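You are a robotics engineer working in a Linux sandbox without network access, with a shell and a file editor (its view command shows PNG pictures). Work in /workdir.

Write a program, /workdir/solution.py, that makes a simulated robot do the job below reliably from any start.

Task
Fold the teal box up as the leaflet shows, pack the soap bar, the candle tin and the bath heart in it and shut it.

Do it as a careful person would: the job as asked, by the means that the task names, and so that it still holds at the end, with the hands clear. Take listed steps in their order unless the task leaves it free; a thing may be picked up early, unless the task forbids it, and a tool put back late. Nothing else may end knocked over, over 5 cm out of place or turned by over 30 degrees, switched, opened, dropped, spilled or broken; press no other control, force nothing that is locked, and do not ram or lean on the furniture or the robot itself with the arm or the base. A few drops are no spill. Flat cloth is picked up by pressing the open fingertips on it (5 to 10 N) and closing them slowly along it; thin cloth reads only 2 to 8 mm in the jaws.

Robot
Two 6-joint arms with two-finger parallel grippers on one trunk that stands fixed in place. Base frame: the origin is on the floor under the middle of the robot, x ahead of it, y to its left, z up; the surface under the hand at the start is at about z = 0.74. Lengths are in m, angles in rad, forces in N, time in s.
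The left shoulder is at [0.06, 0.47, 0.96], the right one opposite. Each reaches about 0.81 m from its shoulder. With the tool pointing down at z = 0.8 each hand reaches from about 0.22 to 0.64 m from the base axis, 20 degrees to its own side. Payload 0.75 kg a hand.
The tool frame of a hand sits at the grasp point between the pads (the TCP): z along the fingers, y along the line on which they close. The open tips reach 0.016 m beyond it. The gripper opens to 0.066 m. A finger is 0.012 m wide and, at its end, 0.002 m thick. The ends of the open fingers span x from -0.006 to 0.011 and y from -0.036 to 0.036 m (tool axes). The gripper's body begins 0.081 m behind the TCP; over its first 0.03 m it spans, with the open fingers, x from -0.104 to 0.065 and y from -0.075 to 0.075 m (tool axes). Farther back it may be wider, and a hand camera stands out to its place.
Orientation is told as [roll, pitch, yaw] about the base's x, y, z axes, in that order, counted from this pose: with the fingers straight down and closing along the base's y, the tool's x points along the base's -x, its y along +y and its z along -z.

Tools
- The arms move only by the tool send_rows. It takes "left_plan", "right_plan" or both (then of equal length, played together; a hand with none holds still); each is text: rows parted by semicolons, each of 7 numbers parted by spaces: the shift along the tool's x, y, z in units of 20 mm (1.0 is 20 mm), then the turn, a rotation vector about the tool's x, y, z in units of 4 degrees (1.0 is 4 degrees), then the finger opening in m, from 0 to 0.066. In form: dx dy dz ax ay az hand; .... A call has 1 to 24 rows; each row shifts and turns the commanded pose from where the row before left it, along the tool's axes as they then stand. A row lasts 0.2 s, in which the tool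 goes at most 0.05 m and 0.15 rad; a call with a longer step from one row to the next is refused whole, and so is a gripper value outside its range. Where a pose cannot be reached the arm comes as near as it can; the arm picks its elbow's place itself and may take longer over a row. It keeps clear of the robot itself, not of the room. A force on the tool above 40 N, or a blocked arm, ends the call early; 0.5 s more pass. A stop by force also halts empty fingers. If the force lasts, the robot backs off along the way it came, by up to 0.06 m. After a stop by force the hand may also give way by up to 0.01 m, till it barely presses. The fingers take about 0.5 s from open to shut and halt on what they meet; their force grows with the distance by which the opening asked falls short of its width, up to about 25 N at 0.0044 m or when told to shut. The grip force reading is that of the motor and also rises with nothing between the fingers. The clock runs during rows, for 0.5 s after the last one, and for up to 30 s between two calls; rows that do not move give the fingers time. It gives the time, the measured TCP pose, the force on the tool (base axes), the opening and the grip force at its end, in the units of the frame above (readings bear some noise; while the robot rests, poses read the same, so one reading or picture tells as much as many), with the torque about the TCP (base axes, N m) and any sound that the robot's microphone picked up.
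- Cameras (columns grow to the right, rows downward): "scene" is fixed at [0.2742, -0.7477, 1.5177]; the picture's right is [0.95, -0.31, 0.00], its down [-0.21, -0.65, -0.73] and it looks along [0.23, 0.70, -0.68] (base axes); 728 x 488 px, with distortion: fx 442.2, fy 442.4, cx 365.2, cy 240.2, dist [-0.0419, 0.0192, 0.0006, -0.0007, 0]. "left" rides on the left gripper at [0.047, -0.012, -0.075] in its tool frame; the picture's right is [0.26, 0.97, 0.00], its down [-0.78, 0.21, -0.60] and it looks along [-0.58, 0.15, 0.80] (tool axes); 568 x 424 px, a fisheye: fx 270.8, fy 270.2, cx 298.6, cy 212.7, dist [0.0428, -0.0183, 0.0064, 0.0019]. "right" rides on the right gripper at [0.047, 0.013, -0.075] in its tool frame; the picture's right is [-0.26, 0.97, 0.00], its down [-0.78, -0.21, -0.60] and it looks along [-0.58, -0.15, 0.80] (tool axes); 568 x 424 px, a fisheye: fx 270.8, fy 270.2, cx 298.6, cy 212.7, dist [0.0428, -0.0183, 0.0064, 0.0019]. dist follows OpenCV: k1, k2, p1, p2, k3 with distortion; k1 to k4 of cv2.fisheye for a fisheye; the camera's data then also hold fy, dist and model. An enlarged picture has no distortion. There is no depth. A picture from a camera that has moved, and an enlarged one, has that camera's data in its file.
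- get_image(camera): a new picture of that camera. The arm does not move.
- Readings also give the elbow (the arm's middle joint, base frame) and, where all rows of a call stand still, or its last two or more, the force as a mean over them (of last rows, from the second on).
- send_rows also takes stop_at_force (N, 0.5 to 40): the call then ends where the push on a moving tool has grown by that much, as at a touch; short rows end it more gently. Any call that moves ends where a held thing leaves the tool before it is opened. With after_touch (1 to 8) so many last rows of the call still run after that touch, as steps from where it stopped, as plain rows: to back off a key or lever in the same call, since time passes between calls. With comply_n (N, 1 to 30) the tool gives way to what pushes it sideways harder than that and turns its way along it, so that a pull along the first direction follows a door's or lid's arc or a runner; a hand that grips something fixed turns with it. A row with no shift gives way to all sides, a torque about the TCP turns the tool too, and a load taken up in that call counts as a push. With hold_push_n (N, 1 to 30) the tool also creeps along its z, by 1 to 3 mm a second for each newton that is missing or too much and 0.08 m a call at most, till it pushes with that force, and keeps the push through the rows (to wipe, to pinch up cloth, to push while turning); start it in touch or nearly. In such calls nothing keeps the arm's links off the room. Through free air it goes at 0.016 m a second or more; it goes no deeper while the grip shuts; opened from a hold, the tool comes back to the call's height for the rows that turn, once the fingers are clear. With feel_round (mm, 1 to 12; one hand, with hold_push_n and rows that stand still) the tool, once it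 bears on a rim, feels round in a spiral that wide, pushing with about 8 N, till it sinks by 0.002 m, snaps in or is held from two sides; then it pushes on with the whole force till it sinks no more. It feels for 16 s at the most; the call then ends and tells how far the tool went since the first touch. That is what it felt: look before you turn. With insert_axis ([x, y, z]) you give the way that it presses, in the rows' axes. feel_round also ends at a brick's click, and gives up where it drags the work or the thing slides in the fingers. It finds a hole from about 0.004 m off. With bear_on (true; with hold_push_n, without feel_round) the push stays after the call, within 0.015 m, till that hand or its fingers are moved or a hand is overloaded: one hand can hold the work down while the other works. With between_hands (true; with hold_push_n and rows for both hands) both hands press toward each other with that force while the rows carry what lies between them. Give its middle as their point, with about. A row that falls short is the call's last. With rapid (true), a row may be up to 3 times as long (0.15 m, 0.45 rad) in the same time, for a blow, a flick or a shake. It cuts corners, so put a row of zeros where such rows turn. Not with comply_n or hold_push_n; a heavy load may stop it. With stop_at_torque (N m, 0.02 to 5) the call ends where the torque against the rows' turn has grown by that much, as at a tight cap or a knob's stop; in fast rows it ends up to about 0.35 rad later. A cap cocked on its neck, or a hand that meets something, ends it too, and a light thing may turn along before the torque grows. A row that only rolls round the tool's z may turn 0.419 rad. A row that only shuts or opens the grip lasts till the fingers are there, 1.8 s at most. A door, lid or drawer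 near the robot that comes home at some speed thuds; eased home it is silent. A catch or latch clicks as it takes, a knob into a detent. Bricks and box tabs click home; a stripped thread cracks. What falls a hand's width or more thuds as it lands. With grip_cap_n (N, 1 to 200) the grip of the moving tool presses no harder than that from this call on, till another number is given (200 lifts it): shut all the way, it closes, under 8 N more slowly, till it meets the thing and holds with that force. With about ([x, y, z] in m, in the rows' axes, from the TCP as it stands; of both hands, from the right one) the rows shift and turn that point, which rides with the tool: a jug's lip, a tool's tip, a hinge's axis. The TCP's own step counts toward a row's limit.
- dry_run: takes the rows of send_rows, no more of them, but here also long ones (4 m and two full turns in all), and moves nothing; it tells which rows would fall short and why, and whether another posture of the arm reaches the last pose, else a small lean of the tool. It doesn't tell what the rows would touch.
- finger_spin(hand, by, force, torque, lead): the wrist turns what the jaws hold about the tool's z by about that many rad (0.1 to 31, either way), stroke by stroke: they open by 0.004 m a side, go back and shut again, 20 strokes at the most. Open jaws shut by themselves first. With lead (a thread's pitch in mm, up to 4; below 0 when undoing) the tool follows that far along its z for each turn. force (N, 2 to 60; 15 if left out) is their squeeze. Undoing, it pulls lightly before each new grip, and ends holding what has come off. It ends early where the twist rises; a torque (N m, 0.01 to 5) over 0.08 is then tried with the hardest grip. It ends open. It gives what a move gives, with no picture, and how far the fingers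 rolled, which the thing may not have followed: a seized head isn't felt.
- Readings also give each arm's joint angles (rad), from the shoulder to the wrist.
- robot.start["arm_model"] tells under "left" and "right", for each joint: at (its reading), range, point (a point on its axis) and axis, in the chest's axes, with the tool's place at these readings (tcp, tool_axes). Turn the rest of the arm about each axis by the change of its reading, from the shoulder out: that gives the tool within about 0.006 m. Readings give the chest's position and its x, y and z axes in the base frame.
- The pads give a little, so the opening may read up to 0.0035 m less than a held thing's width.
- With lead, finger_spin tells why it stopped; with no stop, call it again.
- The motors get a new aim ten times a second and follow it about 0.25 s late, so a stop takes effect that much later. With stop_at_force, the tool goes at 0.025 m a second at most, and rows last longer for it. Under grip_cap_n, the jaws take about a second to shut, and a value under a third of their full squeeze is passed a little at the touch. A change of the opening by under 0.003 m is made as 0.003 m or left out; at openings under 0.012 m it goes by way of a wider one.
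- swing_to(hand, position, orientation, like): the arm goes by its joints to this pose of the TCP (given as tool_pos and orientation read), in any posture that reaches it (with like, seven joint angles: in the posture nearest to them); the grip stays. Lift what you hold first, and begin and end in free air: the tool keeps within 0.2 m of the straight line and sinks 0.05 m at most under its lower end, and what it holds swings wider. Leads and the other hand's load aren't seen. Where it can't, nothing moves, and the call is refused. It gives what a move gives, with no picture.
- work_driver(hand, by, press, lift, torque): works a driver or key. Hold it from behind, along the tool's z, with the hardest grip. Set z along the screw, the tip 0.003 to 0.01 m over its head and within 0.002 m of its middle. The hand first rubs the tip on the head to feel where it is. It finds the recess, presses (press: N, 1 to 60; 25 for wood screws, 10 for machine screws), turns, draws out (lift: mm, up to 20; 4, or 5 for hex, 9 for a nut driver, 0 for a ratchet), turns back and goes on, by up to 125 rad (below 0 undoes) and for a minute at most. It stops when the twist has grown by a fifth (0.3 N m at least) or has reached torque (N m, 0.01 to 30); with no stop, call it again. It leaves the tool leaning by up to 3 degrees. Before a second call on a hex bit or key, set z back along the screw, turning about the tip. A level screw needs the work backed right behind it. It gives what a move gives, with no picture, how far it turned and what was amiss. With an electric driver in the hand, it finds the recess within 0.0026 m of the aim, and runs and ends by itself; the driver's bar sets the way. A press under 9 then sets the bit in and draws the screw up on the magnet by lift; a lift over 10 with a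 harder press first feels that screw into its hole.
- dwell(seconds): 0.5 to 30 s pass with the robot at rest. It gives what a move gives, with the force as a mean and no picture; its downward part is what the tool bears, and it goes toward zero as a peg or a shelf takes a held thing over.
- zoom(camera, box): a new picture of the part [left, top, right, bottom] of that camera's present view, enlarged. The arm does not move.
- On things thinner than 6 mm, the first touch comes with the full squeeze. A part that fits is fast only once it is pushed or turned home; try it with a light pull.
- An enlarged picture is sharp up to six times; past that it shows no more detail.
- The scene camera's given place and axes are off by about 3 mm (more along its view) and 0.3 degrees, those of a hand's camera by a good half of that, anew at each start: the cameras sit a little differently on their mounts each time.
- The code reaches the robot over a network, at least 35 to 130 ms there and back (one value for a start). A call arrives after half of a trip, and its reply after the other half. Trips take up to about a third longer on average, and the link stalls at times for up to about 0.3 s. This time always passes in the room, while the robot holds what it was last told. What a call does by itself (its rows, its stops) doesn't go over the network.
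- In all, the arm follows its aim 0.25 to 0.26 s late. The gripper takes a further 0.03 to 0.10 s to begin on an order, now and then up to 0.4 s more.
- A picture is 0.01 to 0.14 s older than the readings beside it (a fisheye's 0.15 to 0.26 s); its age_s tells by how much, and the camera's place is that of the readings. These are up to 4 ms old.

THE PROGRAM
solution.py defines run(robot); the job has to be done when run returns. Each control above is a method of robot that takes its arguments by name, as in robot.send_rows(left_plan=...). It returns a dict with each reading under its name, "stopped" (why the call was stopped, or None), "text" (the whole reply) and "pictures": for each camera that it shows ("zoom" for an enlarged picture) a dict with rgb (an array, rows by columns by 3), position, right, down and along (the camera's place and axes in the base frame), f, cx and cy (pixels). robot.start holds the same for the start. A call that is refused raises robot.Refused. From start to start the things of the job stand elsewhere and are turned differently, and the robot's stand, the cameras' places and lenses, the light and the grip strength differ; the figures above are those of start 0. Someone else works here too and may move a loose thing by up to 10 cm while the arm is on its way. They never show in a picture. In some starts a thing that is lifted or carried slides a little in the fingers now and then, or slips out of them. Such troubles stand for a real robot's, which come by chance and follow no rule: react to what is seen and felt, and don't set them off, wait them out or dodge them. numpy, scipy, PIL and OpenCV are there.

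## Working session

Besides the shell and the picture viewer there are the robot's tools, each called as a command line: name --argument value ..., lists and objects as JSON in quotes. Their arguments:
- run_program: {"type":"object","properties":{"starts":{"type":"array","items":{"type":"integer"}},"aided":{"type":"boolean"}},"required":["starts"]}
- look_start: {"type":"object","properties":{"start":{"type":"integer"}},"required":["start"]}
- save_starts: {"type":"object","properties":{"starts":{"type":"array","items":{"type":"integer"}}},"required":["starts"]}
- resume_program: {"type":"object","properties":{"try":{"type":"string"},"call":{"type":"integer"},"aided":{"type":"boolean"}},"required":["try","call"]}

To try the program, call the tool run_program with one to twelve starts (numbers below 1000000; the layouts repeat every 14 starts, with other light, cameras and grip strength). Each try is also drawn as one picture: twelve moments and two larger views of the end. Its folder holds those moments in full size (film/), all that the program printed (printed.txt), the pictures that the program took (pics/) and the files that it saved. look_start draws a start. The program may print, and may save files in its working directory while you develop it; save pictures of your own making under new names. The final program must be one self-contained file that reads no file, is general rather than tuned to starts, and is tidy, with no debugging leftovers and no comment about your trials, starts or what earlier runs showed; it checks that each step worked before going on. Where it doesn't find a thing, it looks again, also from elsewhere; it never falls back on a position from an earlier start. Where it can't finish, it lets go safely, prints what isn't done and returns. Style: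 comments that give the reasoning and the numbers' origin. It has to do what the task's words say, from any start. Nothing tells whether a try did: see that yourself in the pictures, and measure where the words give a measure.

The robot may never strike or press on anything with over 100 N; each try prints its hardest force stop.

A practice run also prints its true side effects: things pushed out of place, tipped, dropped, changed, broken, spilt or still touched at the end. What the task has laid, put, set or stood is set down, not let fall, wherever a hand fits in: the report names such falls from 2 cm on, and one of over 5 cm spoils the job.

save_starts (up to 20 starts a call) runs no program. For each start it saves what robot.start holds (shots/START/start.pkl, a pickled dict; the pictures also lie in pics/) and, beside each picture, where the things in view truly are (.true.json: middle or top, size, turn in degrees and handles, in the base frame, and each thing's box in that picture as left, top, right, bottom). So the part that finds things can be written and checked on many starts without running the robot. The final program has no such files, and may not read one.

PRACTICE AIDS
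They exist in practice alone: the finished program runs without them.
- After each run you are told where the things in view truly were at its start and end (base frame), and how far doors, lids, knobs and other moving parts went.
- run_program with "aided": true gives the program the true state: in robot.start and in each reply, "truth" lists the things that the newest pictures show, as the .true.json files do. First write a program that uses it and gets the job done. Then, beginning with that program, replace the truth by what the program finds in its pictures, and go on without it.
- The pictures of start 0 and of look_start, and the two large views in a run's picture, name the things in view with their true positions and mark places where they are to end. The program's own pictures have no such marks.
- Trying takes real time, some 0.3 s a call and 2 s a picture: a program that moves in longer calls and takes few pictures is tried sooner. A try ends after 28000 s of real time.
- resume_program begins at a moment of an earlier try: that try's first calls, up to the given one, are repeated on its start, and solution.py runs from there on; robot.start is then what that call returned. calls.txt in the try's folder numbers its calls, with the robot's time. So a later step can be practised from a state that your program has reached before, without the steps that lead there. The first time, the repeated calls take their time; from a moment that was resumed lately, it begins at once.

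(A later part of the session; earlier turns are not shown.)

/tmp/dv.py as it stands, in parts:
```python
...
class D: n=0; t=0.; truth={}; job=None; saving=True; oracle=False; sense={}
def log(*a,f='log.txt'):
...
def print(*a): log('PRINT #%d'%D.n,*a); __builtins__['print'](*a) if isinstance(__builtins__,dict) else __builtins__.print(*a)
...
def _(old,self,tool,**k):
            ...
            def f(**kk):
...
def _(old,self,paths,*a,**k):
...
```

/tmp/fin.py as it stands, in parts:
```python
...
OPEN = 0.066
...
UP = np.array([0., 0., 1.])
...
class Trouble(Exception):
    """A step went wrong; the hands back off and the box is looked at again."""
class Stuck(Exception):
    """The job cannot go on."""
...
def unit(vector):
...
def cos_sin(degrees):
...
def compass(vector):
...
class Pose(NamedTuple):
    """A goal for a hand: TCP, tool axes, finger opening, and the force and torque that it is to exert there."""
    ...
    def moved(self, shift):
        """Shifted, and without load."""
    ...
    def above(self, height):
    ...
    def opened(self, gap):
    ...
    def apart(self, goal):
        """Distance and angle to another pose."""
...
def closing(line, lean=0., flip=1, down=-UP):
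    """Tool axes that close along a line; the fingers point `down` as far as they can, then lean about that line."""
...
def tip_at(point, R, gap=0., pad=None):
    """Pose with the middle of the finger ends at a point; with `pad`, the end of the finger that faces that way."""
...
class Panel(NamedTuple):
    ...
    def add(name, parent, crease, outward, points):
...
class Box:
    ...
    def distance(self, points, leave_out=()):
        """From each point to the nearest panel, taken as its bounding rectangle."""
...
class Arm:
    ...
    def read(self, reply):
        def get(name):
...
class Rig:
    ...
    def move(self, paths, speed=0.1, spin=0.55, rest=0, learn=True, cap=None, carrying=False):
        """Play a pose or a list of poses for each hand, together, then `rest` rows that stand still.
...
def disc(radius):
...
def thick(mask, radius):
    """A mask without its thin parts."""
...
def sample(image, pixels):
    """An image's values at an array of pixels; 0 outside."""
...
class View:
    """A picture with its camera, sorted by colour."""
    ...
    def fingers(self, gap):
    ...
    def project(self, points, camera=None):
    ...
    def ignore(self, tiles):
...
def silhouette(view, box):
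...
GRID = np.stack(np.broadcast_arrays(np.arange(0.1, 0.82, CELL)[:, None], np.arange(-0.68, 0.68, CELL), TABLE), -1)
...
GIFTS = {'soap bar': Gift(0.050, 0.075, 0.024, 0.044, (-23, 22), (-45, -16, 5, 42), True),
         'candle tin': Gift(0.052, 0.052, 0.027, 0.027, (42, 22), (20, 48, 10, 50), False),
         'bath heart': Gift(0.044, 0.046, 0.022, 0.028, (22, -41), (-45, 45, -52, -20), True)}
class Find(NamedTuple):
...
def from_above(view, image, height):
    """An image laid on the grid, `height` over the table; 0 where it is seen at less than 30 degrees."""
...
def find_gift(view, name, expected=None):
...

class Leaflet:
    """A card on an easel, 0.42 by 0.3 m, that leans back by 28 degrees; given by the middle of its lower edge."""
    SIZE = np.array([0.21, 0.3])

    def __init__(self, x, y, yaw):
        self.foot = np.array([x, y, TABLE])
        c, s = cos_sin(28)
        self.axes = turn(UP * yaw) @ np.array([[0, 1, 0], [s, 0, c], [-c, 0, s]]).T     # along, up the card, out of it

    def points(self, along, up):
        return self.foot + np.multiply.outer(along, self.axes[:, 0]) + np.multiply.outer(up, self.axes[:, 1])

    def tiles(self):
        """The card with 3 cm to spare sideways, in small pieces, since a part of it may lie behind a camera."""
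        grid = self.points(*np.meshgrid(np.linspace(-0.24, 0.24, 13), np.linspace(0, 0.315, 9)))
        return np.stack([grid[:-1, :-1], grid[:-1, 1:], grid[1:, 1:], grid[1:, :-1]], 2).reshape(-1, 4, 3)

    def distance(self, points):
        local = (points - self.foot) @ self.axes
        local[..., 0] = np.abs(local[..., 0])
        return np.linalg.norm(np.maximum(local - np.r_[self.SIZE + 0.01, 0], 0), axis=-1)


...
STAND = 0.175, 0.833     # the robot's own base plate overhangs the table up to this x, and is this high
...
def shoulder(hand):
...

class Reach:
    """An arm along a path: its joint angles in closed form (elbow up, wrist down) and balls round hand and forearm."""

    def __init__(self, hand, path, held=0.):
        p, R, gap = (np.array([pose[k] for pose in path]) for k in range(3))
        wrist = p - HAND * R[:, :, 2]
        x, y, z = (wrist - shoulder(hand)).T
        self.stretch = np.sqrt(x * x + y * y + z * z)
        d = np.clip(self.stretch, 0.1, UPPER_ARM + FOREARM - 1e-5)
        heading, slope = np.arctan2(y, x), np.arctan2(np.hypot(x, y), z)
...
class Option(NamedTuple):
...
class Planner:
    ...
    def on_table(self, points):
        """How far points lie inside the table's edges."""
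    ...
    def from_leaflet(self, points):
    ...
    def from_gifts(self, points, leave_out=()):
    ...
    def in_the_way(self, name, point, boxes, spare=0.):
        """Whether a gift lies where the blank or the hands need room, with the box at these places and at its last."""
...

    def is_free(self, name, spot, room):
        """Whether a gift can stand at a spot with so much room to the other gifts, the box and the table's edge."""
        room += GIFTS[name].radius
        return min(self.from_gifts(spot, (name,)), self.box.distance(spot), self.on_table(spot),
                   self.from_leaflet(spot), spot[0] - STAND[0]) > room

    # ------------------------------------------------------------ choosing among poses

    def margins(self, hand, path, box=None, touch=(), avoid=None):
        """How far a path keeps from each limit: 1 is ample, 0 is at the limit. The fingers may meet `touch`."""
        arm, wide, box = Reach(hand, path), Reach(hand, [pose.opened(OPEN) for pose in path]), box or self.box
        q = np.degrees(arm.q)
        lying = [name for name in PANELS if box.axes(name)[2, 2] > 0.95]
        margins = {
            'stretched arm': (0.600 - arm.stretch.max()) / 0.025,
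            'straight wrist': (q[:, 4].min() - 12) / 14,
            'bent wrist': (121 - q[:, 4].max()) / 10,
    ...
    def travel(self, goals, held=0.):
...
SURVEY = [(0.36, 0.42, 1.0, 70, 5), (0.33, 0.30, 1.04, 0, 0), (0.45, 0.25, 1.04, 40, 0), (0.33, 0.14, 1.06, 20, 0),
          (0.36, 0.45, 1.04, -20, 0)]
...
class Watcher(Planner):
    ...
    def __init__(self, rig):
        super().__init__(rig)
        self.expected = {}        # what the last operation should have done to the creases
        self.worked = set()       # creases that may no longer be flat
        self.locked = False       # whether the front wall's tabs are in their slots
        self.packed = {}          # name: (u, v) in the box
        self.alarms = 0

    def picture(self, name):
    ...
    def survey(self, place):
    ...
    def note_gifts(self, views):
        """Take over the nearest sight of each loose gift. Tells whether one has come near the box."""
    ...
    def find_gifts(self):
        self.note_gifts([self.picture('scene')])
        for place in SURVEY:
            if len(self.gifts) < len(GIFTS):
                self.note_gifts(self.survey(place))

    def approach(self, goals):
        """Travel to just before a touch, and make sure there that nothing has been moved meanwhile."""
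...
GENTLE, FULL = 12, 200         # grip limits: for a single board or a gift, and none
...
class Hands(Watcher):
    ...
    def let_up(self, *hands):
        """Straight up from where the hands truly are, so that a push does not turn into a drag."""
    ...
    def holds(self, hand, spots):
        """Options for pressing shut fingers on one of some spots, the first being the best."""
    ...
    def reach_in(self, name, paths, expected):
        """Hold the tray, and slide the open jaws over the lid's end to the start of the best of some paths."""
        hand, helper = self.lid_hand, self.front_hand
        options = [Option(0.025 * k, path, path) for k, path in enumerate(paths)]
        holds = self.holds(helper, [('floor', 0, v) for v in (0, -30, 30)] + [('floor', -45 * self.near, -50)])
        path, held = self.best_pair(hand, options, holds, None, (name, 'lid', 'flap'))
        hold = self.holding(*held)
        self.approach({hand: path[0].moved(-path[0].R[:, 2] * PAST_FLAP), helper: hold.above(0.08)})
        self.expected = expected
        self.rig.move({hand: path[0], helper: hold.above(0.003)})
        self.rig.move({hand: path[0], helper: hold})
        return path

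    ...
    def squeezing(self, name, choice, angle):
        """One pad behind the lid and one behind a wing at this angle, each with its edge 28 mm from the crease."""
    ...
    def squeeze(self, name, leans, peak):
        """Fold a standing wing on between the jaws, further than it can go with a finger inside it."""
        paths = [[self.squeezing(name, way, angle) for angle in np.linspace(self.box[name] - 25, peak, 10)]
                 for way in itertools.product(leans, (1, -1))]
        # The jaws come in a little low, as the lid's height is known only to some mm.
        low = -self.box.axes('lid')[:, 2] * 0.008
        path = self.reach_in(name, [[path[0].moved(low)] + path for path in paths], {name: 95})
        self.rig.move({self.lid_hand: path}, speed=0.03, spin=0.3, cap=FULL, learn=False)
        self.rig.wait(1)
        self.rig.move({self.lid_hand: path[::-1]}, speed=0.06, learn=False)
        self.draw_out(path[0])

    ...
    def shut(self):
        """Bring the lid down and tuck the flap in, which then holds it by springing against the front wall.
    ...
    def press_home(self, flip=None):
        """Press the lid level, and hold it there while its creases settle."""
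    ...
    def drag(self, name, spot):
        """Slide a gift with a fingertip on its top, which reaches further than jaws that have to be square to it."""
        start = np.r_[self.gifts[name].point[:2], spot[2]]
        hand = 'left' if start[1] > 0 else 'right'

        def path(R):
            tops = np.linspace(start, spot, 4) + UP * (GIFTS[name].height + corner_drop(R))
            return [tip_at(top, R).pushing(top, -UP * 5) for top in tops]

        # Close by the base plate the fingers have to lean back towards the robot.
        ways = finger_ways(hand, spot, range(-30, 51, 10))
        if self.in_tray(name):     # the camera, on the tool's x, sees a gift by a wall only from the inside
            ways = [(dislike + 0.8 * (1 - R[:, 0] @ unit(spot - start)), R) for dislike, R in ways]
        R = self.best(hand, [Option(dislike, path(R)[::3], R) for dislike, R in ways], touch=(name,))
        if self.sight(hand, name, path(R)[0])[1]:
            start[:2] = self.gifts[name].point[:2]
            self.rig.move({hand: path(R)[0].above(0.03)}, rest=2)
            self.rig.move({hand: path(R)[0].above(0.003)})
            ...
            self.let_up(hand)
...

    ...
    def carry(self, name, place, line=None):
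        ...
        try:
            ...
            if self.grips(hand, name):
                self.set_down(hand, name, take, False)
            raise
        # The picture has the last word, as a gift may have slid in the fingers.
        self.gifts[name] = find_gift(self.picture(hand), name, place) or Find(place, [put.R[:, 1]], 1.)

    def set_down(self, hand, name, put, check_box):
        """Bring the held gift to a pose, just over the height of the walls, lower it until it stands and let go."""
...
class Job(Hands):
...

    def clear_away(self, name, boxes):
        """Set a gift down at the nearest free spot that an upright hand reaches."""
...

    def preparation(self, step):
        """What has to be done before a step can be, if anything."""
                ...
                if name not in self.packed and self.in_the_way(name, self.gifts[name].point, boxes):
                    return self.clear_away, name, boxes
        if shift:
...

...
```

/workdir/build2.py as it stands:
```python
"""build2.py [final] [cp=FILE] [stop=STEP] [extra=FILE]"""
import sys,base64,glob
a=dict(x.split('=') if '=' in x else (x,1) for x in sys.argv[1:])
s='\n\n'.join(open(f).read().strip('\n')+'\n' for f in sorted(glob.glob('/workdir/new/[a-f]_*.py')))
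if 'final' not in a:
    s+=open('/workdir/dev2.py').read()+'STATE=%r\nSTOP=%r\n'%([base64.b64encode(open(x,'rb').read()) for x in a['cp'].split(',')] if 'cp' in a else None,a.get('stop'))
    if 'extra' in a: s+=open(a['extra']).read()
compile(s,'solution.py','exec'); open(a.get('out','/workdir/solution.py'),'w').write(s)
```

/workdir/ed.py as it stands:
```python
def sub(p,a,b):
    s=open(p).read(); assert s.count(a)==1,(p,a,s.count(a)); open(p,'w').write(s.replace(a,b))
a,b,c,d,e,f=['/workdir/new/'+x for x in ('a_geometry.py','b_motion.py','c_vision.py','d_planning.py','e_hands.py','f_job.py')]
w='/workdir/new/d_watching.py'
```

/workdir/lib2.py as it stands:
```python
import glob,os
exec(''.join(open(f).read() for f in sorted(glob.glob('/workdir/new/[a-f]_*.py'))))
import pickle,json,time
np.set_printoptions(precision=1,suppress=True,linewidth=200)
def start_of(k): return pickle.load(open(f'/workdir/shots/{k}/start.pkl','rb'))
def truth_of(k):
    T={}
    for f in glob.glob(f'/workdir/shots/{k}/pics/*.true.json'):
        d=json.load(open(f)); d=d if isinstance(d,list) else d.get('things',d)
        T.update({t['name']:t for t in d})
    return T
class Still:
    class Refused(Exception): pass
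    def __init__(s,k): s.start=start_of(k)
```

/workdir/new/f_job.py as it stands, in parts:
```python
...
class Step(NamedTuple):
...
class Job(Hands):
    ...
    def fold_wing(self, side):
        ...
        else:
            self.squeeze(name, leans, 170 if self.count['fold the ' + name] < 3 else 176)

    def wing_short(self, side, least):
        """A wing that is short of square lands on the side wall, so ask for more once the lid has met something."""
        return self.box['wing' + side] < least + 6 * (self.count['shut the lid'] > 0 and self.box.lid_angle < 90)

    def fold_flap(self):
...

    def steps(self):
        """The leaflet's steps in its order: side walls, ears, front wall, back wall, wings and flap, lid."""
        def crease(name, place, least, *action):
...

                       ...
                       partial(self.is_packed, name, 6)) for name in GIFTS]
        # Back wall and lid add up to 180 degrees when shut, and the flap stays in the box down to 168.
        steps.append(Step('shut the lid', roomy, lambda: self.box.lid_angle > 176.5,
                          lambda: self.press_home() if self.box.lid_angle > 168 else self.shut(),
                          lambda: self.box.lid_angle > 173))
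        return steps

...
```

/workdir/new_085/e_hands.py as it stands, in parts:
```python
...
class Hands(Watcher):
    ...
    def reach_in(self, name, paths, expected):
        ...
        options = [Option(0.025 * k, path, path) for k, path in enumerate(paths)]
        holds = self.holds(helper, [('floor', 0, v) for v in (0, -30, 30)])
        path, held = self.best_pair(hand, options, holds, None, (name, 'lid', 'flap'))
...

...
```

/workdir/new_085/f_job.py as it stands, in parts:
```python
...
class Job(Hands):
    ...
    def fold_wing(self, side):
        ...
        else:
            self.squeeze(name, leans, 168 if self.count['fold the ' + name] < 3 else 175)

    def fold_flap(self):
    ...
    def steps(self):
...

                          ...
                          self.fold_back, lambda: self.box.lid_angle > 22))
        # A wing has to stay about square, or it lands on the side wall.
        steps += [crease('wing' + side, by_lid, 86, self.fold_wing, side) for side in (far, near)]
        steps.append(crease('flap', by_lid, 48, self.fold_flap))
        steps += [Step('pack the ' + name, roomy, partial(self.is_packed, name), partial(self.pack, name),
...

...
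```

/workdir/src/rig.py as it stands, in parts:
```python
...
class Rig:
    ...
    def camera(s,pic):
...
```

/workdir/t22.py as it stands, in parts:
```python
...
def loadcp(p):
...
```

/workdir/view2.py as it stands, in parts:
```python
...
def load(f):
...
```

resume_program --try "085_start208" --call 534

```text
start 208: the program ran to its end; ended at 1429 s after 160 calls; force stops 0; side effects: none; picture: runs/087_start208/film.png
truly, at the start (base frame, m): teal box middle [0.411, -0.077, 0.741], turned 168.0 degrees; soap bar middle [0.59, 0.301, 0.752], turned -109.0 degrees; teal box inside top [0.411, -0.079, 0.743], turned 168.0 degrees; candle tin middle [0.51, -0.481, 0.753], turned -84.0 degrees; bath heart middle [0.244, 0.162, 0.751], turned -169.0 degrees; teal box right front ear middle [0.326, 0.061, 0.741], turned to -0.0 degrees (shut 90.0, open 0.0); teal box right side middle [0.301, -0.054, 0.741], turned to 0.0 degrees (shut 90.0, open 0.0); teal box back wall middle [0.387, -0.192, 0.741], turned to -0.0 degrees (shut 90.0, open 0.0); teal box lid middle [0.363, -0.301, 0.741], turned to 0.0 degrees (shut 90.0, open 0.0); teal box right back ear middle [0.277, -0.168, 0.741], turned to 0.0 degrees (shut 90.0, open 0.0); teal box front wall middle [0.436, 0.038, 0.741], turned to -0.0 degrees (shut 90.0, open 0.0); teal box right lid wing middle [0.263, -0.283, 0.741], turned to 0.0 degrees (shut 90.0, open 0.0); teal box wall top middle [0.442, 0.066, 0.741], turned to -0.0 degrees (shut 90.0, open 0.0); teal box inner wall middle [0.448, 0.094, 0.741], turned to 0.0 degrees (shut 90.0, open 0.0); teal box left back ear middle [0.496, -0.215, 0.741], turned to 0.0 degrees (shut 90.0, open 0.0); teal box left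 lid wing middle [0.462, -0.326, 0.741], turned to 0.0 degrees (shut 90.0, open 0.0)
truly, at the end (base frame, m): teal box middle [0.412, 0.066, 0.741], turned -163.0 degrees; soap bar middle [0.44, 0.051, 0.755], turned -73.0 degrees; teal box inside top [0.413, 0.065, 0.743], turned -163.0 degrees; candle tin middle [0.383, 0.036, 0.756], turned 30.0 degrees; bath heart middle [0.384, 0.101, 0.754], turned 150.0 degrees; teal box wall top middle [0.387, 0.151, 0.792], turned to 92.4 degrees (shut 90.0, open 0.0); teal box front wall middle [0.386, 0.154, 0.767], turned to 89.5 degrees (shut 90.0, open 0.0); teal box inner wall middle [0.388, 0.147, 0.767], turned to 86.8 degrees (shut 90.0, open 0.0); teal box right side middle [0.329, 0.042, 0.767], turned to 89.6 degrees (shut 90.0, open 0.0); teal box left side middle [0.495, 0.091, 0.767], turned to 89.7 degrees (shut 90.0, open 0.0); teal box lid flap middle [0.467, -0.12, 0.948], turned to 64.9 degrees (shut 90.0, open 0.0); teal box right lid wing middle [0.372, -0.104, 0.866], turned to 74.8 degrees (shut 90.0, open 0.0); teal box right back ear middle [0.381, -0.033, 0.767], turned to 92.9 degrees (shut 90.0, open 0.0); teal box left back ear middle [0.492, 0.0, 0.767], turned to 93.1 degrees (shut 90.0, open 0.0); teal box left lid wing middle [0.533, -0.056, 0.866], turned to 90.9 degrees (shut 90.0, open 0.0); teal box lid middle [0.46, -0.095, 0.854], turned to 19.5 degrees (shut 90.0, open 0.0)
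truly, parts that move: teal box right front ear turns from 90 (shut) to 0 (open) degrees: -0 at the start, -52.9 to 172 on the way, 89.6 at the end; teal box right side turns from 90 (shut) to 0 (open) degrees: 0 at the start, 0 to 153.1 on the way, 89.6 at the end; teal box back wall turns from 90 (shut) to 0 (open) degrees: -0 at the start, -0.8 to 90.7 on the way, 73.1 at the end; teal box lid turns from 90 (shut) to 0 (open) degrees: 0 at the start, -16 to 40.7 on the way, 19.5 at the end; teal box right back ear turns from 90 (shut) to 0 (open) degrees: 0 at the start, -52.9 to 172 on the way, 92.9 at the end; teal box front wall turns from 90 (shut) to 0 (open) degrees: -0 at the start, -0.1 to 91.2 on the way, 89.5 at the end; teal box right lid wing turns from 90 (shut) to 0 (open) degrees: 0 at the start, 0 to 132.9 on the way, 74.8 at the end; teal box wall top turns from 90 (shut) to 0 (open) degrees: -0 at the start, -0 to 93.8 on the way, 92.4 at the end
Backing off: something is in the way of the lid.
Backing off: something is in the way of the lid.
Backing off: something is in the way of the lid.
Backing off: something is in the way of the lid.
Backing off: something is in the way of the lid.
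Backing off: something is in the way of the lid.
Backing off: something is in the way of the lid.
Backing off: something is in the way of the lid.
Backing off: something is in the way of the lid.
Backing off: something is in the way of the lid.
stuck could not shut the lid
```

```bash
cd /workdir && cat runs/087_start208/log.txt | cut -c1-170
```

```text
#534 fold the wingR 
  look #549 1134s (389,57,182.4) w0.008 back 41 lid -5 wR 119 soap(414,34) candle(354,36) bath(367,92)
#549 shut the lid 
PRINT #557 Backing off: something is in the way of the lid.
  look #562 1158s (394,59,183.6) w0.010 back 53 lid 5
#562 shut the lid 
PRINT #570 Backing off: something is in the way of the lid.
  look #575 1187s (400,64,187.0) w0.002 back 50 lid 10 wR 75 wL 94 soap(426,43) candle(367,40) bath(375,97)
#575 fold the wingR 
  look #590 1225s (406,60,190.1) w0.006 back 42 lid -6 wR 124 wL 87
#590 shut the lid 
PRINT #598 Backing off: something is in the way of the lid.
  look #603 1250s (412,63,191.7) w0.004 back 49 lid 9 soap(439,44) candle(380,36) bath(384,93)
#603 shut the lid 
PRINT #611 Backing off: something is in the way of the lid.
  look #616 1274s (414,64,191.9) w0.007 back 49 lid 11
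#616 shut the lid 
PRINT #624 Backing off: something is in the way of the lid.
  look #629 1299s (413,64,192.1) w0.008 back 53 lid 8
#629 shut the lid 
PRINT #637 Backing off: something is in the way of the lid.
  look #642 1324s (414,62,192.3) w0.008 back 52 lid 9
#642 shut the lid 
PRINT #650 Backing off: something is in the way of the lid.
  look #655 1349s (416,64,192.9) w0.010 back 52 lid 8
#655 shut the lid 
PRINT #663 Backing off: something is in the way of the lid.
  look #668 1379s (418,65,193.4) w0.008 back 58 lid 1
#668 shut the lid 
PRINT #676 Backing off: something is in the way of the lid.
  look #681 1403s (419,64,193.6) w0.008 back 54 lid 6
#681 shut the lid 
PRINT #689 Backing off: something is in the way of the lid.
  look #694 1428s (418,65,193.7) w0.008 back 55 lid 5
PRINT #694 stuck could not shut the lid
end #694 1428 s {('fold the sideL', 'preparing'): 7, 'roll the front wall': 3, 'fold the wingR': 6, 'shut the lid': 13}
```

```bash
cd /workdir && sed -n 1,16p runs/087_start208/moves.txt | cut -c1-170; echo; sed -n 1,16p runs/086_start213/moves.txt | cut -c1-170;  ls runs/087_start208/v05[34]*; python3 view2.py 3 600 run=087_start208 536 537 548 549
```

```text
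== #534 fold the wingR 
#535 travel:1263 | r uvz [ 88 273 231] err [-1 -2 -1] F [1 0 0] w 51.0 sq 0 | l uvz [-46 -49  83] err [ 1 -1  0] F [-3  3  0] w 0.0 sq 26
   #536 wrongness 0.000 approach:1422
#537 reach_in:1833 | r uvz [ 77 199 149] err [ 3 -1 -1] F [-2 -2  1] w 51.0 sq 0 | l uvz [-44 -52   5] err [ 0  2 -1] F [0 1 1] w 0.0 sq 26
#538 reach_in:1834 | r uvz [ 79 199 150] err [ 1 -1 -1] F [ 2  1 -1] w 51.0 sq 0 | l uvz [-45 -52   4] err [0 2 1] F [-2  3 26] w 0.0 sq 26
#540 squeeze:1868 | r uvz [ 66 195 150] err [-6  1 -2] F [-8 -6  4] w 12.4 sq 23
#542 squeeze:1870 | r uvz [ 79 198 150] err [1 0 0] F [ 2  1 -1] w 51.0 sq 0
#543 draw_out:1838 | r uvz [ 80 198 151] err [0 0 0] F [2 2 0] w 51.0 sq 0
#544 draw_out:1839 | r uvz [ 88 269 234] err [0 1 1] F [ 1  0 -2] w 51.0 sq 0
#545 let_up:1455 | l uvz [-48 -50  79] err [ 0 -1 -5] F [ 0  0 -2] w 0.0 sq 26
#546 park:1270 | l uvz [-48 -51  85] err [ 0  0 -5] F [ 0  0 -2] w 0.0 sq 26
#547 travel:1263 | l uvz [  28 -151  243] err [-1  1 -1] F [ 3 -2  1] w 65.9 sq 0 | r uvz [ 18 441 293] err [-2  2 -1] F [-2 -1 -1] w 65.9 sq 0
==   look #549 1134s (389,57,182.4) w0.008 back 41 lid -5 wR 119 soap(414,34) candle(354,36) bath(367,92)
   cpu 3.9
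== #549 shut the lid 
#550 travel:1263 | r uvz [ -1 331  99] err [1 3 1] F [0 1 1] w 0.0 sq 27 | l uvz [ -1 -77 116] err [1 0 0] F [1 0 1] w 0.0 sq 26

== #330 fold the wingL 
#331 travel:1263 | l uvz [-98 334 154] err [ 1 -1  0] F [1 0 1] w 51.8 sq 0 | r uvz [-2  3 84] err [-3  3  1] F [-2 -4  1] w 0.0 sq 26
   #332 wrongness 0.000 approach:1422
#333 reach_in:1833 | l uvz [-76 230 120] err [ 3 -2  2] F [0 0 2] w 51.8 sq 0 | r uvz [ 0 -1  5] err [ 0 -1 -1] F [-1 -1  1] w 0.0 sq 26
#334 reach_in:1834 | l uvz [-78 233 119] err [1 0 1] F [ 0 -1  1] w 51.8 sq 0 | r uvz [ 0 -1  3] err [ 0 -1  0] F [ 0  0 29] w 0.0 sq 26
   #336 stop: stopped in row 15 (left hand): the held thing left the tool; the commanded pose is now the measured one
#337 squeeze:1868 | l uvz [-65 230 122] err [-5 -1  1] F [-4  2  1] w 6.2 sq 5
#339 squeeze:1870 | l uvz [-83 233 118] err [-3  0 -1] F [ 1 -1  1] w 50.4 sq 0
#340 draw_out:1838 | l uvz [-79 233 119] err [0 1 1] F [-1  1 -2] w 50.4 sq 0
#341 draw_out:1839 | l uvz [-102  332  156] err [-3 -3  3] F [ 2  0 -2] w 50.4 sq 0
#342 let_up:1455 | r uvz [ 1 -2 76] err [ 0 -1 -7] F [ 1  0 -1] w 0.0 sq 26
#343 park:1270 | r uvz [-1  0 85] err [-2  1 -5] F [ 2  2 -1] w 0.0 sq 25
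#344 travel:1263 | l uvz [-12 403 293] err [-2  3  0] F [-1  1 -2] w 65.5 sq 0 | r uvz [ -26 -197  243] err [ 0 -2 -1] F [3 2 0] w 66.0 sq 0
==   look #346 817s (382,-18,0.4) w0.000 wL 96 candle(444,-473) soap(597,280) bath(546,387)
   cpu 4.7
== #346 fold the flap 
runs/087_start208/v0536_r.pkl
runs/087_start208/v0548_l.pkl
runs/087_start208/v0549_r.pkl
```

View /workdir/pics/s.png

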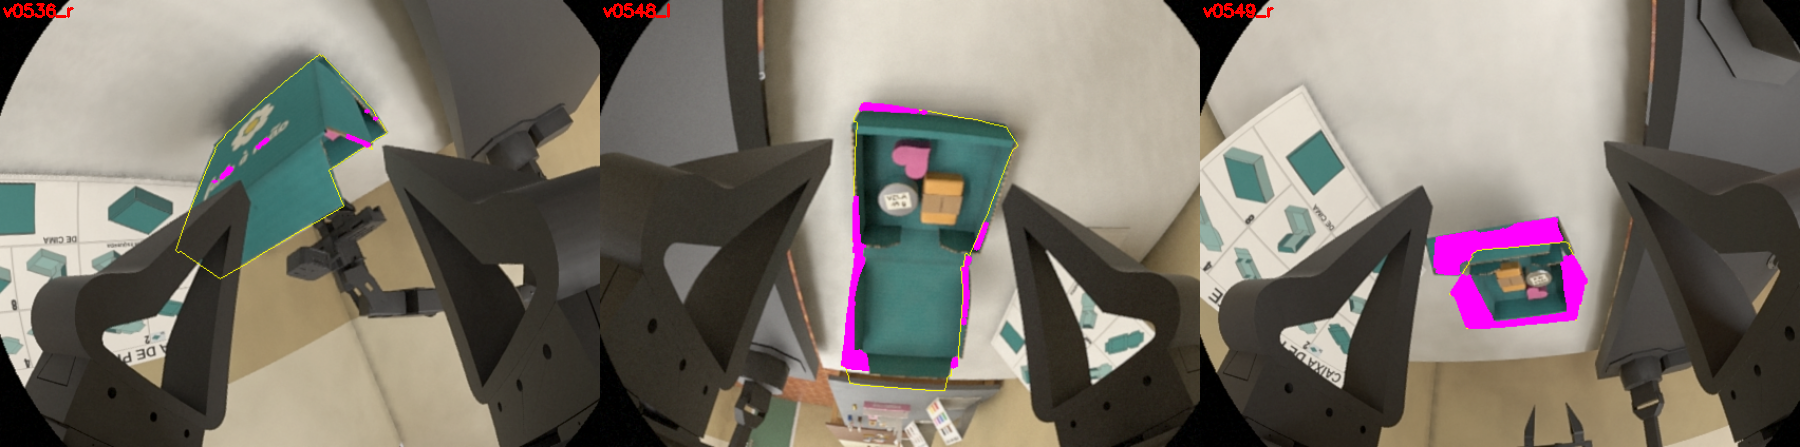

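```bash
cd /workdir && cp new_085/f_job.py new/f_job.py && cat > /tmp/e3.py <<'EOF'
from ed import *
sub(e, "holds = self.holds(helper, [('floor', 0, v) for v in (0, -30, 30)] + [('floor', -45 * self.near, -50)])", "holds = self.holds(helper, [('floor', 0, v) for v in (0, -30, 30)])")
sub(e, """        paths = [[self.squeezing(name, way, angle) for angle in np.linspace(self.box[name] - 25, peak, 10)]
""", """        paths = [[self.squeezing(name, way, angle) for angle in np.linspace(min(self.box[name] - 25, 55), peak, 10)]
""")
sub(f, """            self.squeeze(name, leans, 168 if self.count['fold the ' + name] < 3 else 175)
""", """            self.squeeze(name, leans, 170 if self.count['fold the ' + name] < 3 else 176)

    def is_square(self, name, least):
        \"\"\"Short of square, a wing lands on the side wall; and as it cannot keep over 100 degrees, more is misread.\"\"\"
        return least <= self.box[name] < 108
""")
sub(f, """        # A wing has to stay about square, or it lands on the side wall.
        steps += [crease('wing' + side, by_lid, 86, self.fold_wing, side) for side in (far, near)]
""", """        # The wings come before the flap, which would stand in the fingers' way.
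        for name in ('wing' + far, 'wing' + near):
            steps.append(Step('fold the ' + name, by_lid, partial(self.is_square, name, 86),
                              partial(self.fold_wing, name[-1]), partial(self.is_square, name, 82)))
""")
sub(f, """        # Back wall and lid add up to 180 degrees when shut, and the flap stays in the box down to 168.
        steps.append(Step('shut the lid', roomy, lambda: self.box.lid_angle > 176.5,
                          lambda: self.press_home() if self.box.lid_angle > 168 else self.shut(),
                          lambda: self.box.lid_angle > 173))
""", """        steps.append(Step('shut the lid', roomy, partial(self.is_shut, 3.5), self.shut_lid, partial(self.is_shut, 7)))
""")
sub(f, """    def steps(self):
""", """    def wing_is_out(self):
        return min(self.box['wingL'], self.box['wingR']) < 45

    def is_shut(self, within):
        return self.box.lid_angle > 180 - within and not self.wing_is_out()

    def shut_lid(self):
        if self.wing_is_out():
            raise Stuck('a wing has been bent outward')
        if self.box.lid_angle > 168:     # down to this angle the flap stays in the box
            self.press_home()
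        else:
            self.shut()

    def steps(self):
""")
EOF
PYTHONPATH=. python3 /tmp/e3.py && python3 build2.py final out=/tmp/fin.py && python3 lint.py
cat > t29.py <<'EOF'
import glob,re
for p in sorted(glob.glob('runs/0[6-8]*/log.txt')):
    L=open(p).read().split('shut the lid',1)
    if len(L)>1:
        m=re.findall(r' (w[LR] -?\d+)',L[1])
        if m: print(p,m)
EOF
python3 t29.py
```

```text
unused run
2348 lines
runs/060_start9/log.txt ['wR 98']
runs/061_start15/log.txt ['wL 96']
runs/063_start99/log.txt ['wR 80']
runs/085_start203/log.txt ['wR 5']
runs/085_start208/log.txt ['wR 60', 'wR -1']
runs/085_start213/log.txt ['wL 60', 'wL 4']
runs/087_start208/log.txt ['wR 75', 'wL 94', 'wR 124', 'wL 87']
```

```bash
cd /workdir && sed -n 1,30p view2.py | head -30; cat > t30.py <<'EOF'
from t22 import *
import time
P=builtins.print
def loadv(p):
    x=pickle.loads(zlib.decompress(open(p,'rb').read())) if 0 else pickle.load(open(p,'rb')); return x
x=loadv('runs/085_start207/v0432_r.pkl'); P(type(x), [type(y) for y in x] if isinstance(x,(tuple,list)) else x.keys())
EOF
python3 t30.py; grep -n "pkl" dev2.py | head -3; grep -c find_gifts runs/0[6-8]*/log.txt | grep -v ':0'
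```

```text
"""view2.py cols width files... : sheet of saved views with the believed box drawn in (o = overlay of errors)"""
from lib2 import *
import sys,types
_m=types.ModuleType('solmod'); sys.modules['solmod']=_m
for c in (Pose,Box,Chain,Row,Arm,Rig,Find,Leaflet,Job,View,Sighting,Place): setattr(_m,c.__name__,c)
def load(f):
    d=pickle.load(open(f,'rb')); d['pic']['rgb']=cv2.imdecode(d['pic']['rgb'],1); v=View(d['name'],d['pic']); v.lens=d['lens']
    if d['lens'] is not None: v.known*=1-cv2.dilate(v.fingers(d.get('width',OPEN)),disc(3))
    v.camera=Pose(*d['camera']); v.d=d; v.box=Box(*d['box'])
    if d['leaflet']: v.ignore(d['leaflet'].tiles())
    return v
def overlay(v,box,plain=False):
    im=(255*(v.d['pic']['rgb'][...,::-1]/255.)**0.75).astype(np.uint8).copy()
    if plain: return im
    s=silhouette(v,box); im[s^cv2.erode(s.astype(np.uint8),disc(1)).astype(bool)]=(0,255,255)
    im[(thick(s!=(v.teal>0.5),2)*v.known)>0]=(255,0,255); return im
if __name__=='__main__':
    c=int(sys.argv[1]); w=int(sys.argv[2]); plain='plain' in sys.argv; run=sorted(glob.glob('runs/*%s*'%([a[4:] for a in sys.argv if a.startswith('run=')]+[''])[0]))[-1]
    fs=sum([sorted(glob.glob('%s/v%04d_*.pkl'%(run,int(g)))) for g in sys.argv[3:] if g.isdigit()],[]); h=int(w*424/568)
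    W=np.zeros((h*((len(fs)+c-1)//c),w*c,3),np.uint8)
    for i,f in enumerate(fs):
        v=load(f); im=cv2.resize(overlay(v,v.box,plain),(w,h),interpolation=cv2.INTER_AREA)
        cv2.putText(im,f.split('/')[-1][:-4],(3,16),0,0.55,(0,0,255),2); W[i//c*h:i//c*h+h,i%c*w:i%c*w+w]=im
    cv2.imwrite('pics/s.png',W)
<class 'dict'> dict_keys(['pic', 'name', 'camera', 'q', 'lens', 'truth', 'box', 'leaflet', 'width', 'by'])
55:        pickle.dump(dict(pic=dict(p,rgb=cv2.imencode('.png',p['rgb'])[1]),name=name,camera=tuple(v.camera[:2]),q=getattr(v,'q',None),lens=getattr(v,'lens',None),truth=D.reply.get('truth'),box=(D.job.box.pose,D.job.box.angles),leaflet=D.job.leaflet,width=self.arms[name].width if name!='scene' else 0,by=who(4)),open('v%04d_%s.pkl'%(D.n,name[0]),'wb'))
118:        open('cp%04d.pkl'%D.n,'wb').write(zlib.compress(pickle.dumps((self,D.n)))); self.rig.robot=rb; self.table=t
runs/061_start19/log.txt:1
runs/061_start20/log.txt:8
runs/062_start17/log.txt:1
runs/062_start20/log.txt:1
runs/063_start100/log.txt:1
runs/063_start103/log.txt:12
runs/063_start98/log.txt:1
runs/068_start106/log.txt:1
runs/068_start108/log.txt:1
runs/068_start109/log.txt:1
runs/069_start132/log.txt:1
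runs/069_start137/log.txt:1
runs/077_start119/log.txt:1
runs/077_start151/log.txt:1
runs/080_start123/log.txt:1
runs/080_start126/log.txt:1
runs/085_start207/log.txt:12
runs/085_start208/log.txt:1
runs/085_start209/log.txt:1
```

```bash
cd /workdir && cat lib2.py | head -5; cat > t30.py <<'EOF'
from t22 import *
import time
P=builtins.print
def load(f):
    d=pickle.load(open(f,'rb')); d['pic']['rgb']=cv2.imdecode(d['pic']['rgb'],1); v=View(d['name'],d['pic']); v.lens=d['lens']
    if d['lens'] is not None: v.known*=1-cv2.dilate(v.fingers(d.get('width',OPEN)),disc(3))
    v.camera=Pose(*d['camera']); v.d=d
    if d['leaflet']: v.ignore(d['leaflet'].tiles())
    return v
def vs(run,a,b): return [load(f) for f in sorted(glob.glob('runs/%s/v*_[lr].pkl'%run)) if a<=int(f.split('/v')[1][:4])<=b]
def proto(views,gift,free,show=None):
    slopes=[np.gradient(np.log(view.light+0.1))[::-1] for view in views]
    clear=[view.open*(1-cv2.dilate(thick(view.light<0.3,8),disc(8))) for view in views]
    edges=sum(from_above(view,(np.hypot(*slope)>0.03)*mask,0.02) for view,slope,mask in zip(views,slopes,clear))
    seen=sum(from_above(view,mask,0.02) for view,mask in zip(views,clear))
    dens=cv2.GaussianBlur(edges/(seen+1),(0,0),8)*free
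    rough=GRID[np.unravel_index(dens.argmax(),dens.shape)]
    far=np.linalg.norm(GRID-rough,axis=-1)>0.06
    if show is not None: show.append(np.hstack([edges/(seen+1)*400,dens*600+free*20]).clip(0,255).astype(np.uint8))
    shifts=np.array(list(itertools.product(*[np.arange(-0.021,0.022,0.003)]*2,[0])))
    ring=np.transpose(cos_sin(np.arange(0,361,15)))*[gift.length/2,gift.width/2]
    res=[]
    for n in [UP]+[np.r_[cos_sin(a),0] for a in range(0,180,10)]:
        axes=np.eye(3)[:2] if n[2] else np.array([np.cross(UP,n),UP])
        rims=rough+UP*(gift.height if n[2] else gift.width)/2+shifts[:,None,None]+np.multiply.outer([[-1],[1]],n)*gift.height/2+ring@axes
        score=0;cnt=0
        for view,slope,mask in zip(views,slopes,clear):
            px=view.project(rims); t=np.diff(px,axis=2); t/=np.linalg.norm(t,axis=-1,keepdims=True); mid=(px[:,:,1:]+px[:,:,:-1])/2
            gx,gy=(sample(cv2.GaussianBlur(s,(0,0),0.8)*mask,mid) for s in slope)
            across,along=(np.minimum(np.abs(gx*t[...,a]+k*gy*t[...,1-a])/0.04,1) for a,k in ((1,-1),(0,1)))
            score=score+(across-along).mean((1,2))
        res.append((score.max(),rough+shifts[score.argmax()],n))
    best=max(res[1:],key=lambda x:x[0])
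    return 'dens %.2f next %.2f rough %s flat %.2f %s edge %.2f %s yaw %.0f | '%(dens.max(),(dens*far).max(),(rough[:2]*1000).round(),res[0][0],(res[0][1][:2]*1000).round(),best[0],(best[1][:2]*1000).round(),compass(best[2]))+' '.join('%.1f'%x[0] for x in res[1::2])
def free_of(j,name):
    return np.minimum.reduce([j.from_gifts(GRID,(name,)),j.box.distance(GRID),j.on_table(GRID),j.from_leaflet(GRID),GRID[...,0]-STAND[0]])>0.03
if __name__=='__main__':
    show=[]
    for run,cp,a,b in (('085_start207',428,429,447),('085_start207',492,493,511)):
        j=loadcp('runs/%s/cp%04d.pkl'%(run,cp)); V=vs(run,a,b); t=time.time()
        P(run,len(V),proto(V,GIFTS['candle tin'],free_of(j,'candle tin'),show),'%.1fs'%(time.time()-t))
    cv2.imwrite('pics/s.png',np.vstack(show))
EOF
python3 t30.py
```

```text
import glob,os
exec(''.join(open(f).read() for f in sorted(glob.glob('/workdir/new/[a-f]_*.py'))))
import pickle,json,time
np.set_printoptions(precision=1,suppress=True,linewidth=200)
def start_of(k): return pickle.load(open(f'/workdir/shots/{k}/start.pkl','rb'))
085_start207 12 dens 0.45 next 0.39 rough [ 554. -248.] flat 1.63 [ 560. -242.] edge 2.24 [ 557. -245.] yaw 40 | 1.3 1.2 2.2 1.4 1.1 0.9 1.2 1.0 1.1 2.4s
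085_start207 12 dens 0.47 next 0.39 rough [ 548. -244.] flat 1.71 [ 554. -247.] edge 2.44 [ 551. -244.] yaw 0 | 2.4 1.6 1.1 1.0 1.1 1.0 0.8 0.9 1.3 2.0s
```

View /workdir/pics/s.png

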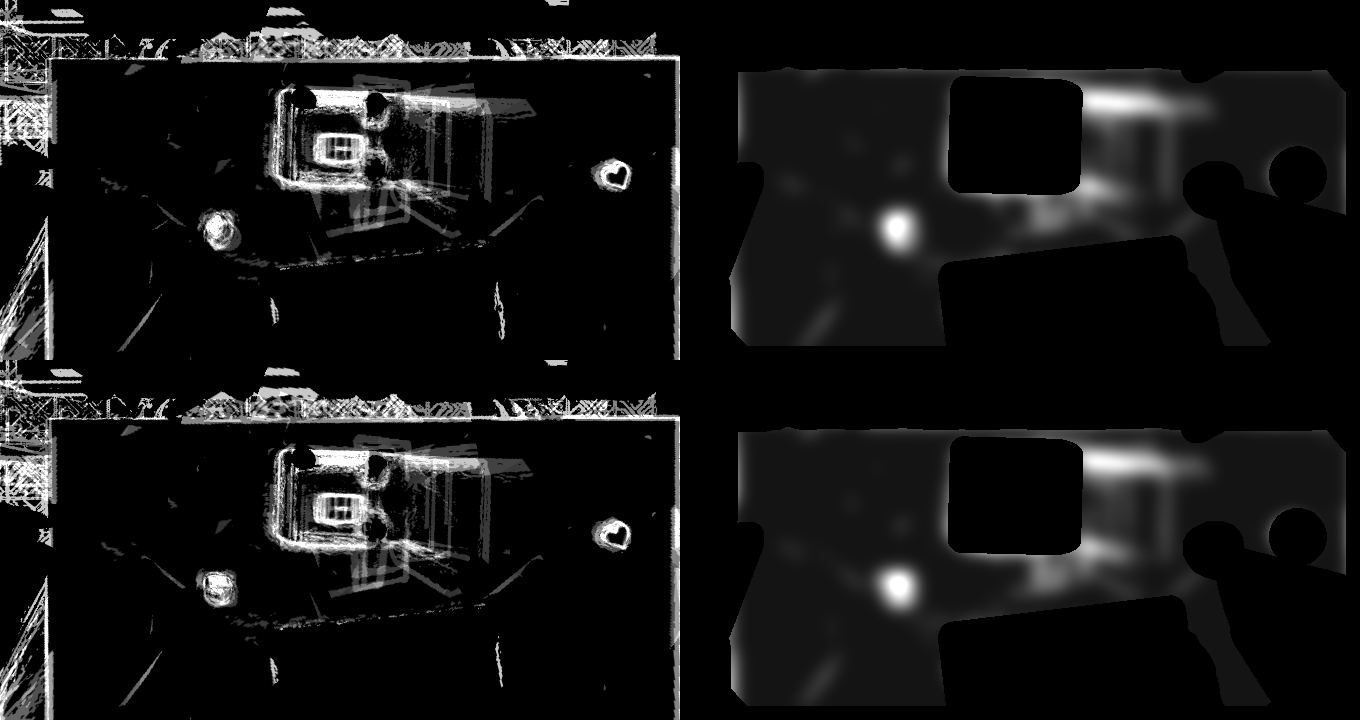

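```bash
cd /workdir && rm -rf new_088 && cp -r new new_088 && cat > /tmp/e4.py <<'EOF'
from ed import *
sub(c, '''class Leaflet:
''', '''def find_on_edge(views, gift, box, free):
    """A gift that stands on its edge in the `free` part of the grid, with the way that its top faces as the line."""
    slopes, sharp, seen = [], 0, 1
    for view in views:
        clear = view.open * (1 - cv2.dilate(thick(view.light < 0.3, 8) | silhouette(view, box), disc(8)))
        slopes.append(np.gradient(np.log(view.light + 0.1)) * clear)
        sharp, seen = sharp + from_above(view, np.hypot(*slopes[-1]) > 0.03, 0.02), seen + from_above(view, clear, 0.02)
    # Unlike a shadow it shows sharp edges, and in every view at the same place; they cover about 0.4 of it.
    share = cv2.GaussianBlur(sharp / seen, (0, 0), 8) * free
    if share.max() < 0.18:
        return None
    shifts = np.array(list(itertools.product(range(-21, 22, 3), range(-21, 22, 3), [0]))) / 1000
    feet = GRID.reshape(-1, 3)[share.argmax()] + shifts

    def rim(line, size=1.):
        c, s = np.multiply(cos_sin(np.arange(0, 361, 15)), size)
        return (np.outer(c, np.cross(UP, line)) * gift.length + np.outer(1 + s, UP) * gift.width + line * gift.height) / 2

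    def fit(line):
        score = 0
        for (view, slope), side in itertools.product(zip(views, slopes), (line, -line)):
            pixels = view.project(feet[:, None] + rim(side))
            x, y = np.moveaxis(np.gradient(pixels, axis=1), -1, 0)
            down, right = (sample(part, pixels) / np.hypot(x, y) for part in slope)
            across, along = np.minimum(np.abs([right * y - down * x, right * x + down * y]), 0.04).sum(2)
            score = score + across - along
        return score.max(), feet[score.argmax()], line

    def contrast(side):
        """The top is the face with the print. A face that no view shows counts as between plain and printed."""
        points = foot + np.array([rim(side, size) for size in (0.15, 0.3, 0.45)])
        spreads = [sample(np.hypot(*slope), view.project(points)).mean() for view, slope in zip(views, slopes)
                   if unit(view.camera.p - foot) @ side > 0.3]
        return max(spreads, default=0) or 0.04

    _, foot, line = max((fit(np.r_[cos_sin(angle), 0]) for angle in range(0, 180, 10)), key=lambda x: x[0])
    return Find(foot, [max(line, -line, key=contrast)], 1.)


class Leaflet:
''')
sub(d, '''    def is_free(self, name, spot, room):
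        """Whether a gift can stand at a spot with so much room to the other gifts, the box and the table's edge."""
        room += GIFTS[name].radius
        return min(self.from_gifts(spot, (name,)), self.box.distance(spot), self.on_table(spot),
                   self.from_leaflet(spot), spot[0] - STAND[0]) > room
''', '''    def is_free(self, name, spot, room):
        """Whether a gift can stand at a spot with so much room to the other gifts, the box and the table's edge."""
        return np.min([self.from_gifts(spot, (name,)), self.box.distance(spot), self.on_table(spot),
                       self.from_leaflet(spot), spot[..., 0] - STAND[0]], 0) > room + GIFTS[name].radius

    def free_spot(self, name, boxes):
        """The spot nearest to a gift at which it is out of the way, and which an upright hand reaches."""
        point = self.gifts[name].point
        base = shoulder(hand_for(point))
        spots = [spot for spot in GRID[::8, ::8].reshape(-1, 3) if 0.22 < np.linalg.norm((spot - base)[:2]) < 0.56]
        spots.sort(key=lambda spot: np.linalg.norm(spot - point))
        for room, spot in itertools.product((0.04, 0.025, 0.015), spots):
            if self.is_free(name, spot, room) and not self.in_the_way(name, spot, boxes, room / 2):
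                return spot
        raise Stuck(f'there is no free spot for the {name}')
''')
sub(d, '''class Reach:
''', '''def hand_for(point):
    return 'left' if point[1] > 0 else 'right'


class Reach:
''')
sub(e, "hand = 'left' if start[1] > 0 else 'right'", "hand = hand_for(start)")
s=open(f).read(); i=s.index('    def clear_away'); k=s.index('    def preparation'); open(f,'w').write(s[:i]+s[k:])
sub(f, "return self.clear_away, name, boxes", "return self.carry, name, self.free_spot(name, boxes)")
sub(f, '''        if len(self.gifts) < len(GIFTS):
            return self.find_gifts,
''', '''        if self.fallen:
            return self.lay_flat, self.fallen.pop()
        if len(self.gifts) < len(GIFTS):
            return self.find_gifts,
''')
sub(w, '''        self.alarms = 0
''', '''        self.fallen = set()       # gifts that may have landed on their edge
        self.alarms = 0
''')
sub(w, '''                self.note_gifts(self.survey(place))
''', '''                self.note_gifts(self.survey(place))
        self.fallen |= GIFTS.keys() - self.gifts.keys()
''')
sub(e, '''                self.set_down(hand, name, take, False)
            raise
''', '''                self.set_down(hand, name, take, False)
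            else:
                self.fallen.add(name)
            raise
''')
s=open(e).read().rstrip('\n')+'''

    def lay_flat(self, name):
        """If a gift stands on its edge, take it by its faces and lean it over until it settles on its underside."""
        gift, views = GIFTS[name], [view for place in SURVEY for view in self.survey(place)]
        self.note_gifts(views)
        # From one side a standing face can pass for a lying one, but not from three.
        lying = sum(find_gift(view, name) is not None for view in views) >= 3
        found = None if lying else find_on_edge(views, gift, self.box, self.is_free(name, GRID, 0.02 - gift.radius))
        if found is None:
            return
        self.gifts[name] = found
        hand, spot = hand_for(found.point), self.free_spot(name, [self.box])
        del self.gifts[name]

        def held(foot, top, tilt, way):
            c, s = cos_sin(tilt)
            face, up = top * c + UP * s, UP * c - top * s
            return tip_at(foot + (face - top) * gift.height / 2 + up * gift.width / 2, closing(face, *way))

        # Each of the gifts tips over by itself from about 27 degrees on.
        paths = [[held(found.point, found.lines[0], 0, way)] + [held(spot + top * 0.035, top, x, way) for x in (0, 22, 44)]
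                 for top in (np.r_[cos_sin(angle), 0] for angle in range(0, 360, 30))
                 for way in itertools.product((0, 20, -20), (1, -1))]
        take, *tilts = self.best(hand, [Option(path[0].apart(path[1])[1] / 10, path, path) for path in paths])
        self.travel({hand: take.opened(OPEN).above(0.07)})
        self.rig.move({hand: take.opened(OPEN)}, speed=0.05)
        self.rig.move({hand: take}, rest=10, cap=GENTLE, learn=False)
        if abs(self.arms[hand].width - gift.height) > 0.008:
            raise Trouble(f'the {name} does not stand on its edge there')
        self.fallen.add(name)     # so that the result is checked
        self.rig.move({hand: take.above(0.04)}, learn=False, carrying=True)
        self.travel({hand: tilts[0].above(0.03)}, gift.radius)
        self.rig.move({hand: tilts}, speed=0.04, learn=False, carrying=True)
        free = tilts[-1].opened(OPEN).above(0.005)
        self.rig.move({hand: [free, free.moved(-free.R[:, 2] * [0.07, 0.07, 0])]}, speed=0.04, cap=FULL, learn=False)
        self.let_up(hand)
'''
open(e,'w').write(s)
EOF
PYTHONPATH=. python3 /tmp/e4.py && python3 build2.py final out=/tmp/fin.py && python3 lint.py
cat > t31.py <<'EOF'
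from t30 import *
import t22
for run,cp,a,b in (('085_start207',428,429,444),('085_start207',492,493,508)):
    j=loadcp('runs/%s/cp%04d.pkl'%(run,cp)); V=vs(run,a,b); t=time.time(); n='candle tin'; g=GIFTS[n]
    x=find_on_edge(V,g,j.box,j.is_free(n,GRID,0.02-g.radius))
    P(run,len(V),(x.point*1000).round(),compass(x.lines[0]),'%.1fs'%(time.time()-t),[sum(find_gift(v,m) is not None for v in V) for m in GIFTS])
    j.gifts[n]=x; P(find_on_edge(V,g,j.box,j.is_free('soap bar',GRID,0.02-0.044)))
EOF
python3 t31.py
```

```text
unused run
2431 lines
085_start207 10 [ 555. -245.  740.] -140.0 2.0s [6, 0, 4]
Find(point=array([ 0.3, -0.6,  0.7]), lines=[array([-0.3,  0.9,  0. ])], range=1.0)
085_start207 10 [ 551. -247.  740.] -180.0 1.4s [6, 0, 4]
Find(point=array([ 0.3, -0.6,  0.7]), lines=[array([-0.8,  0.6,  0. ])], range=1.0)
```

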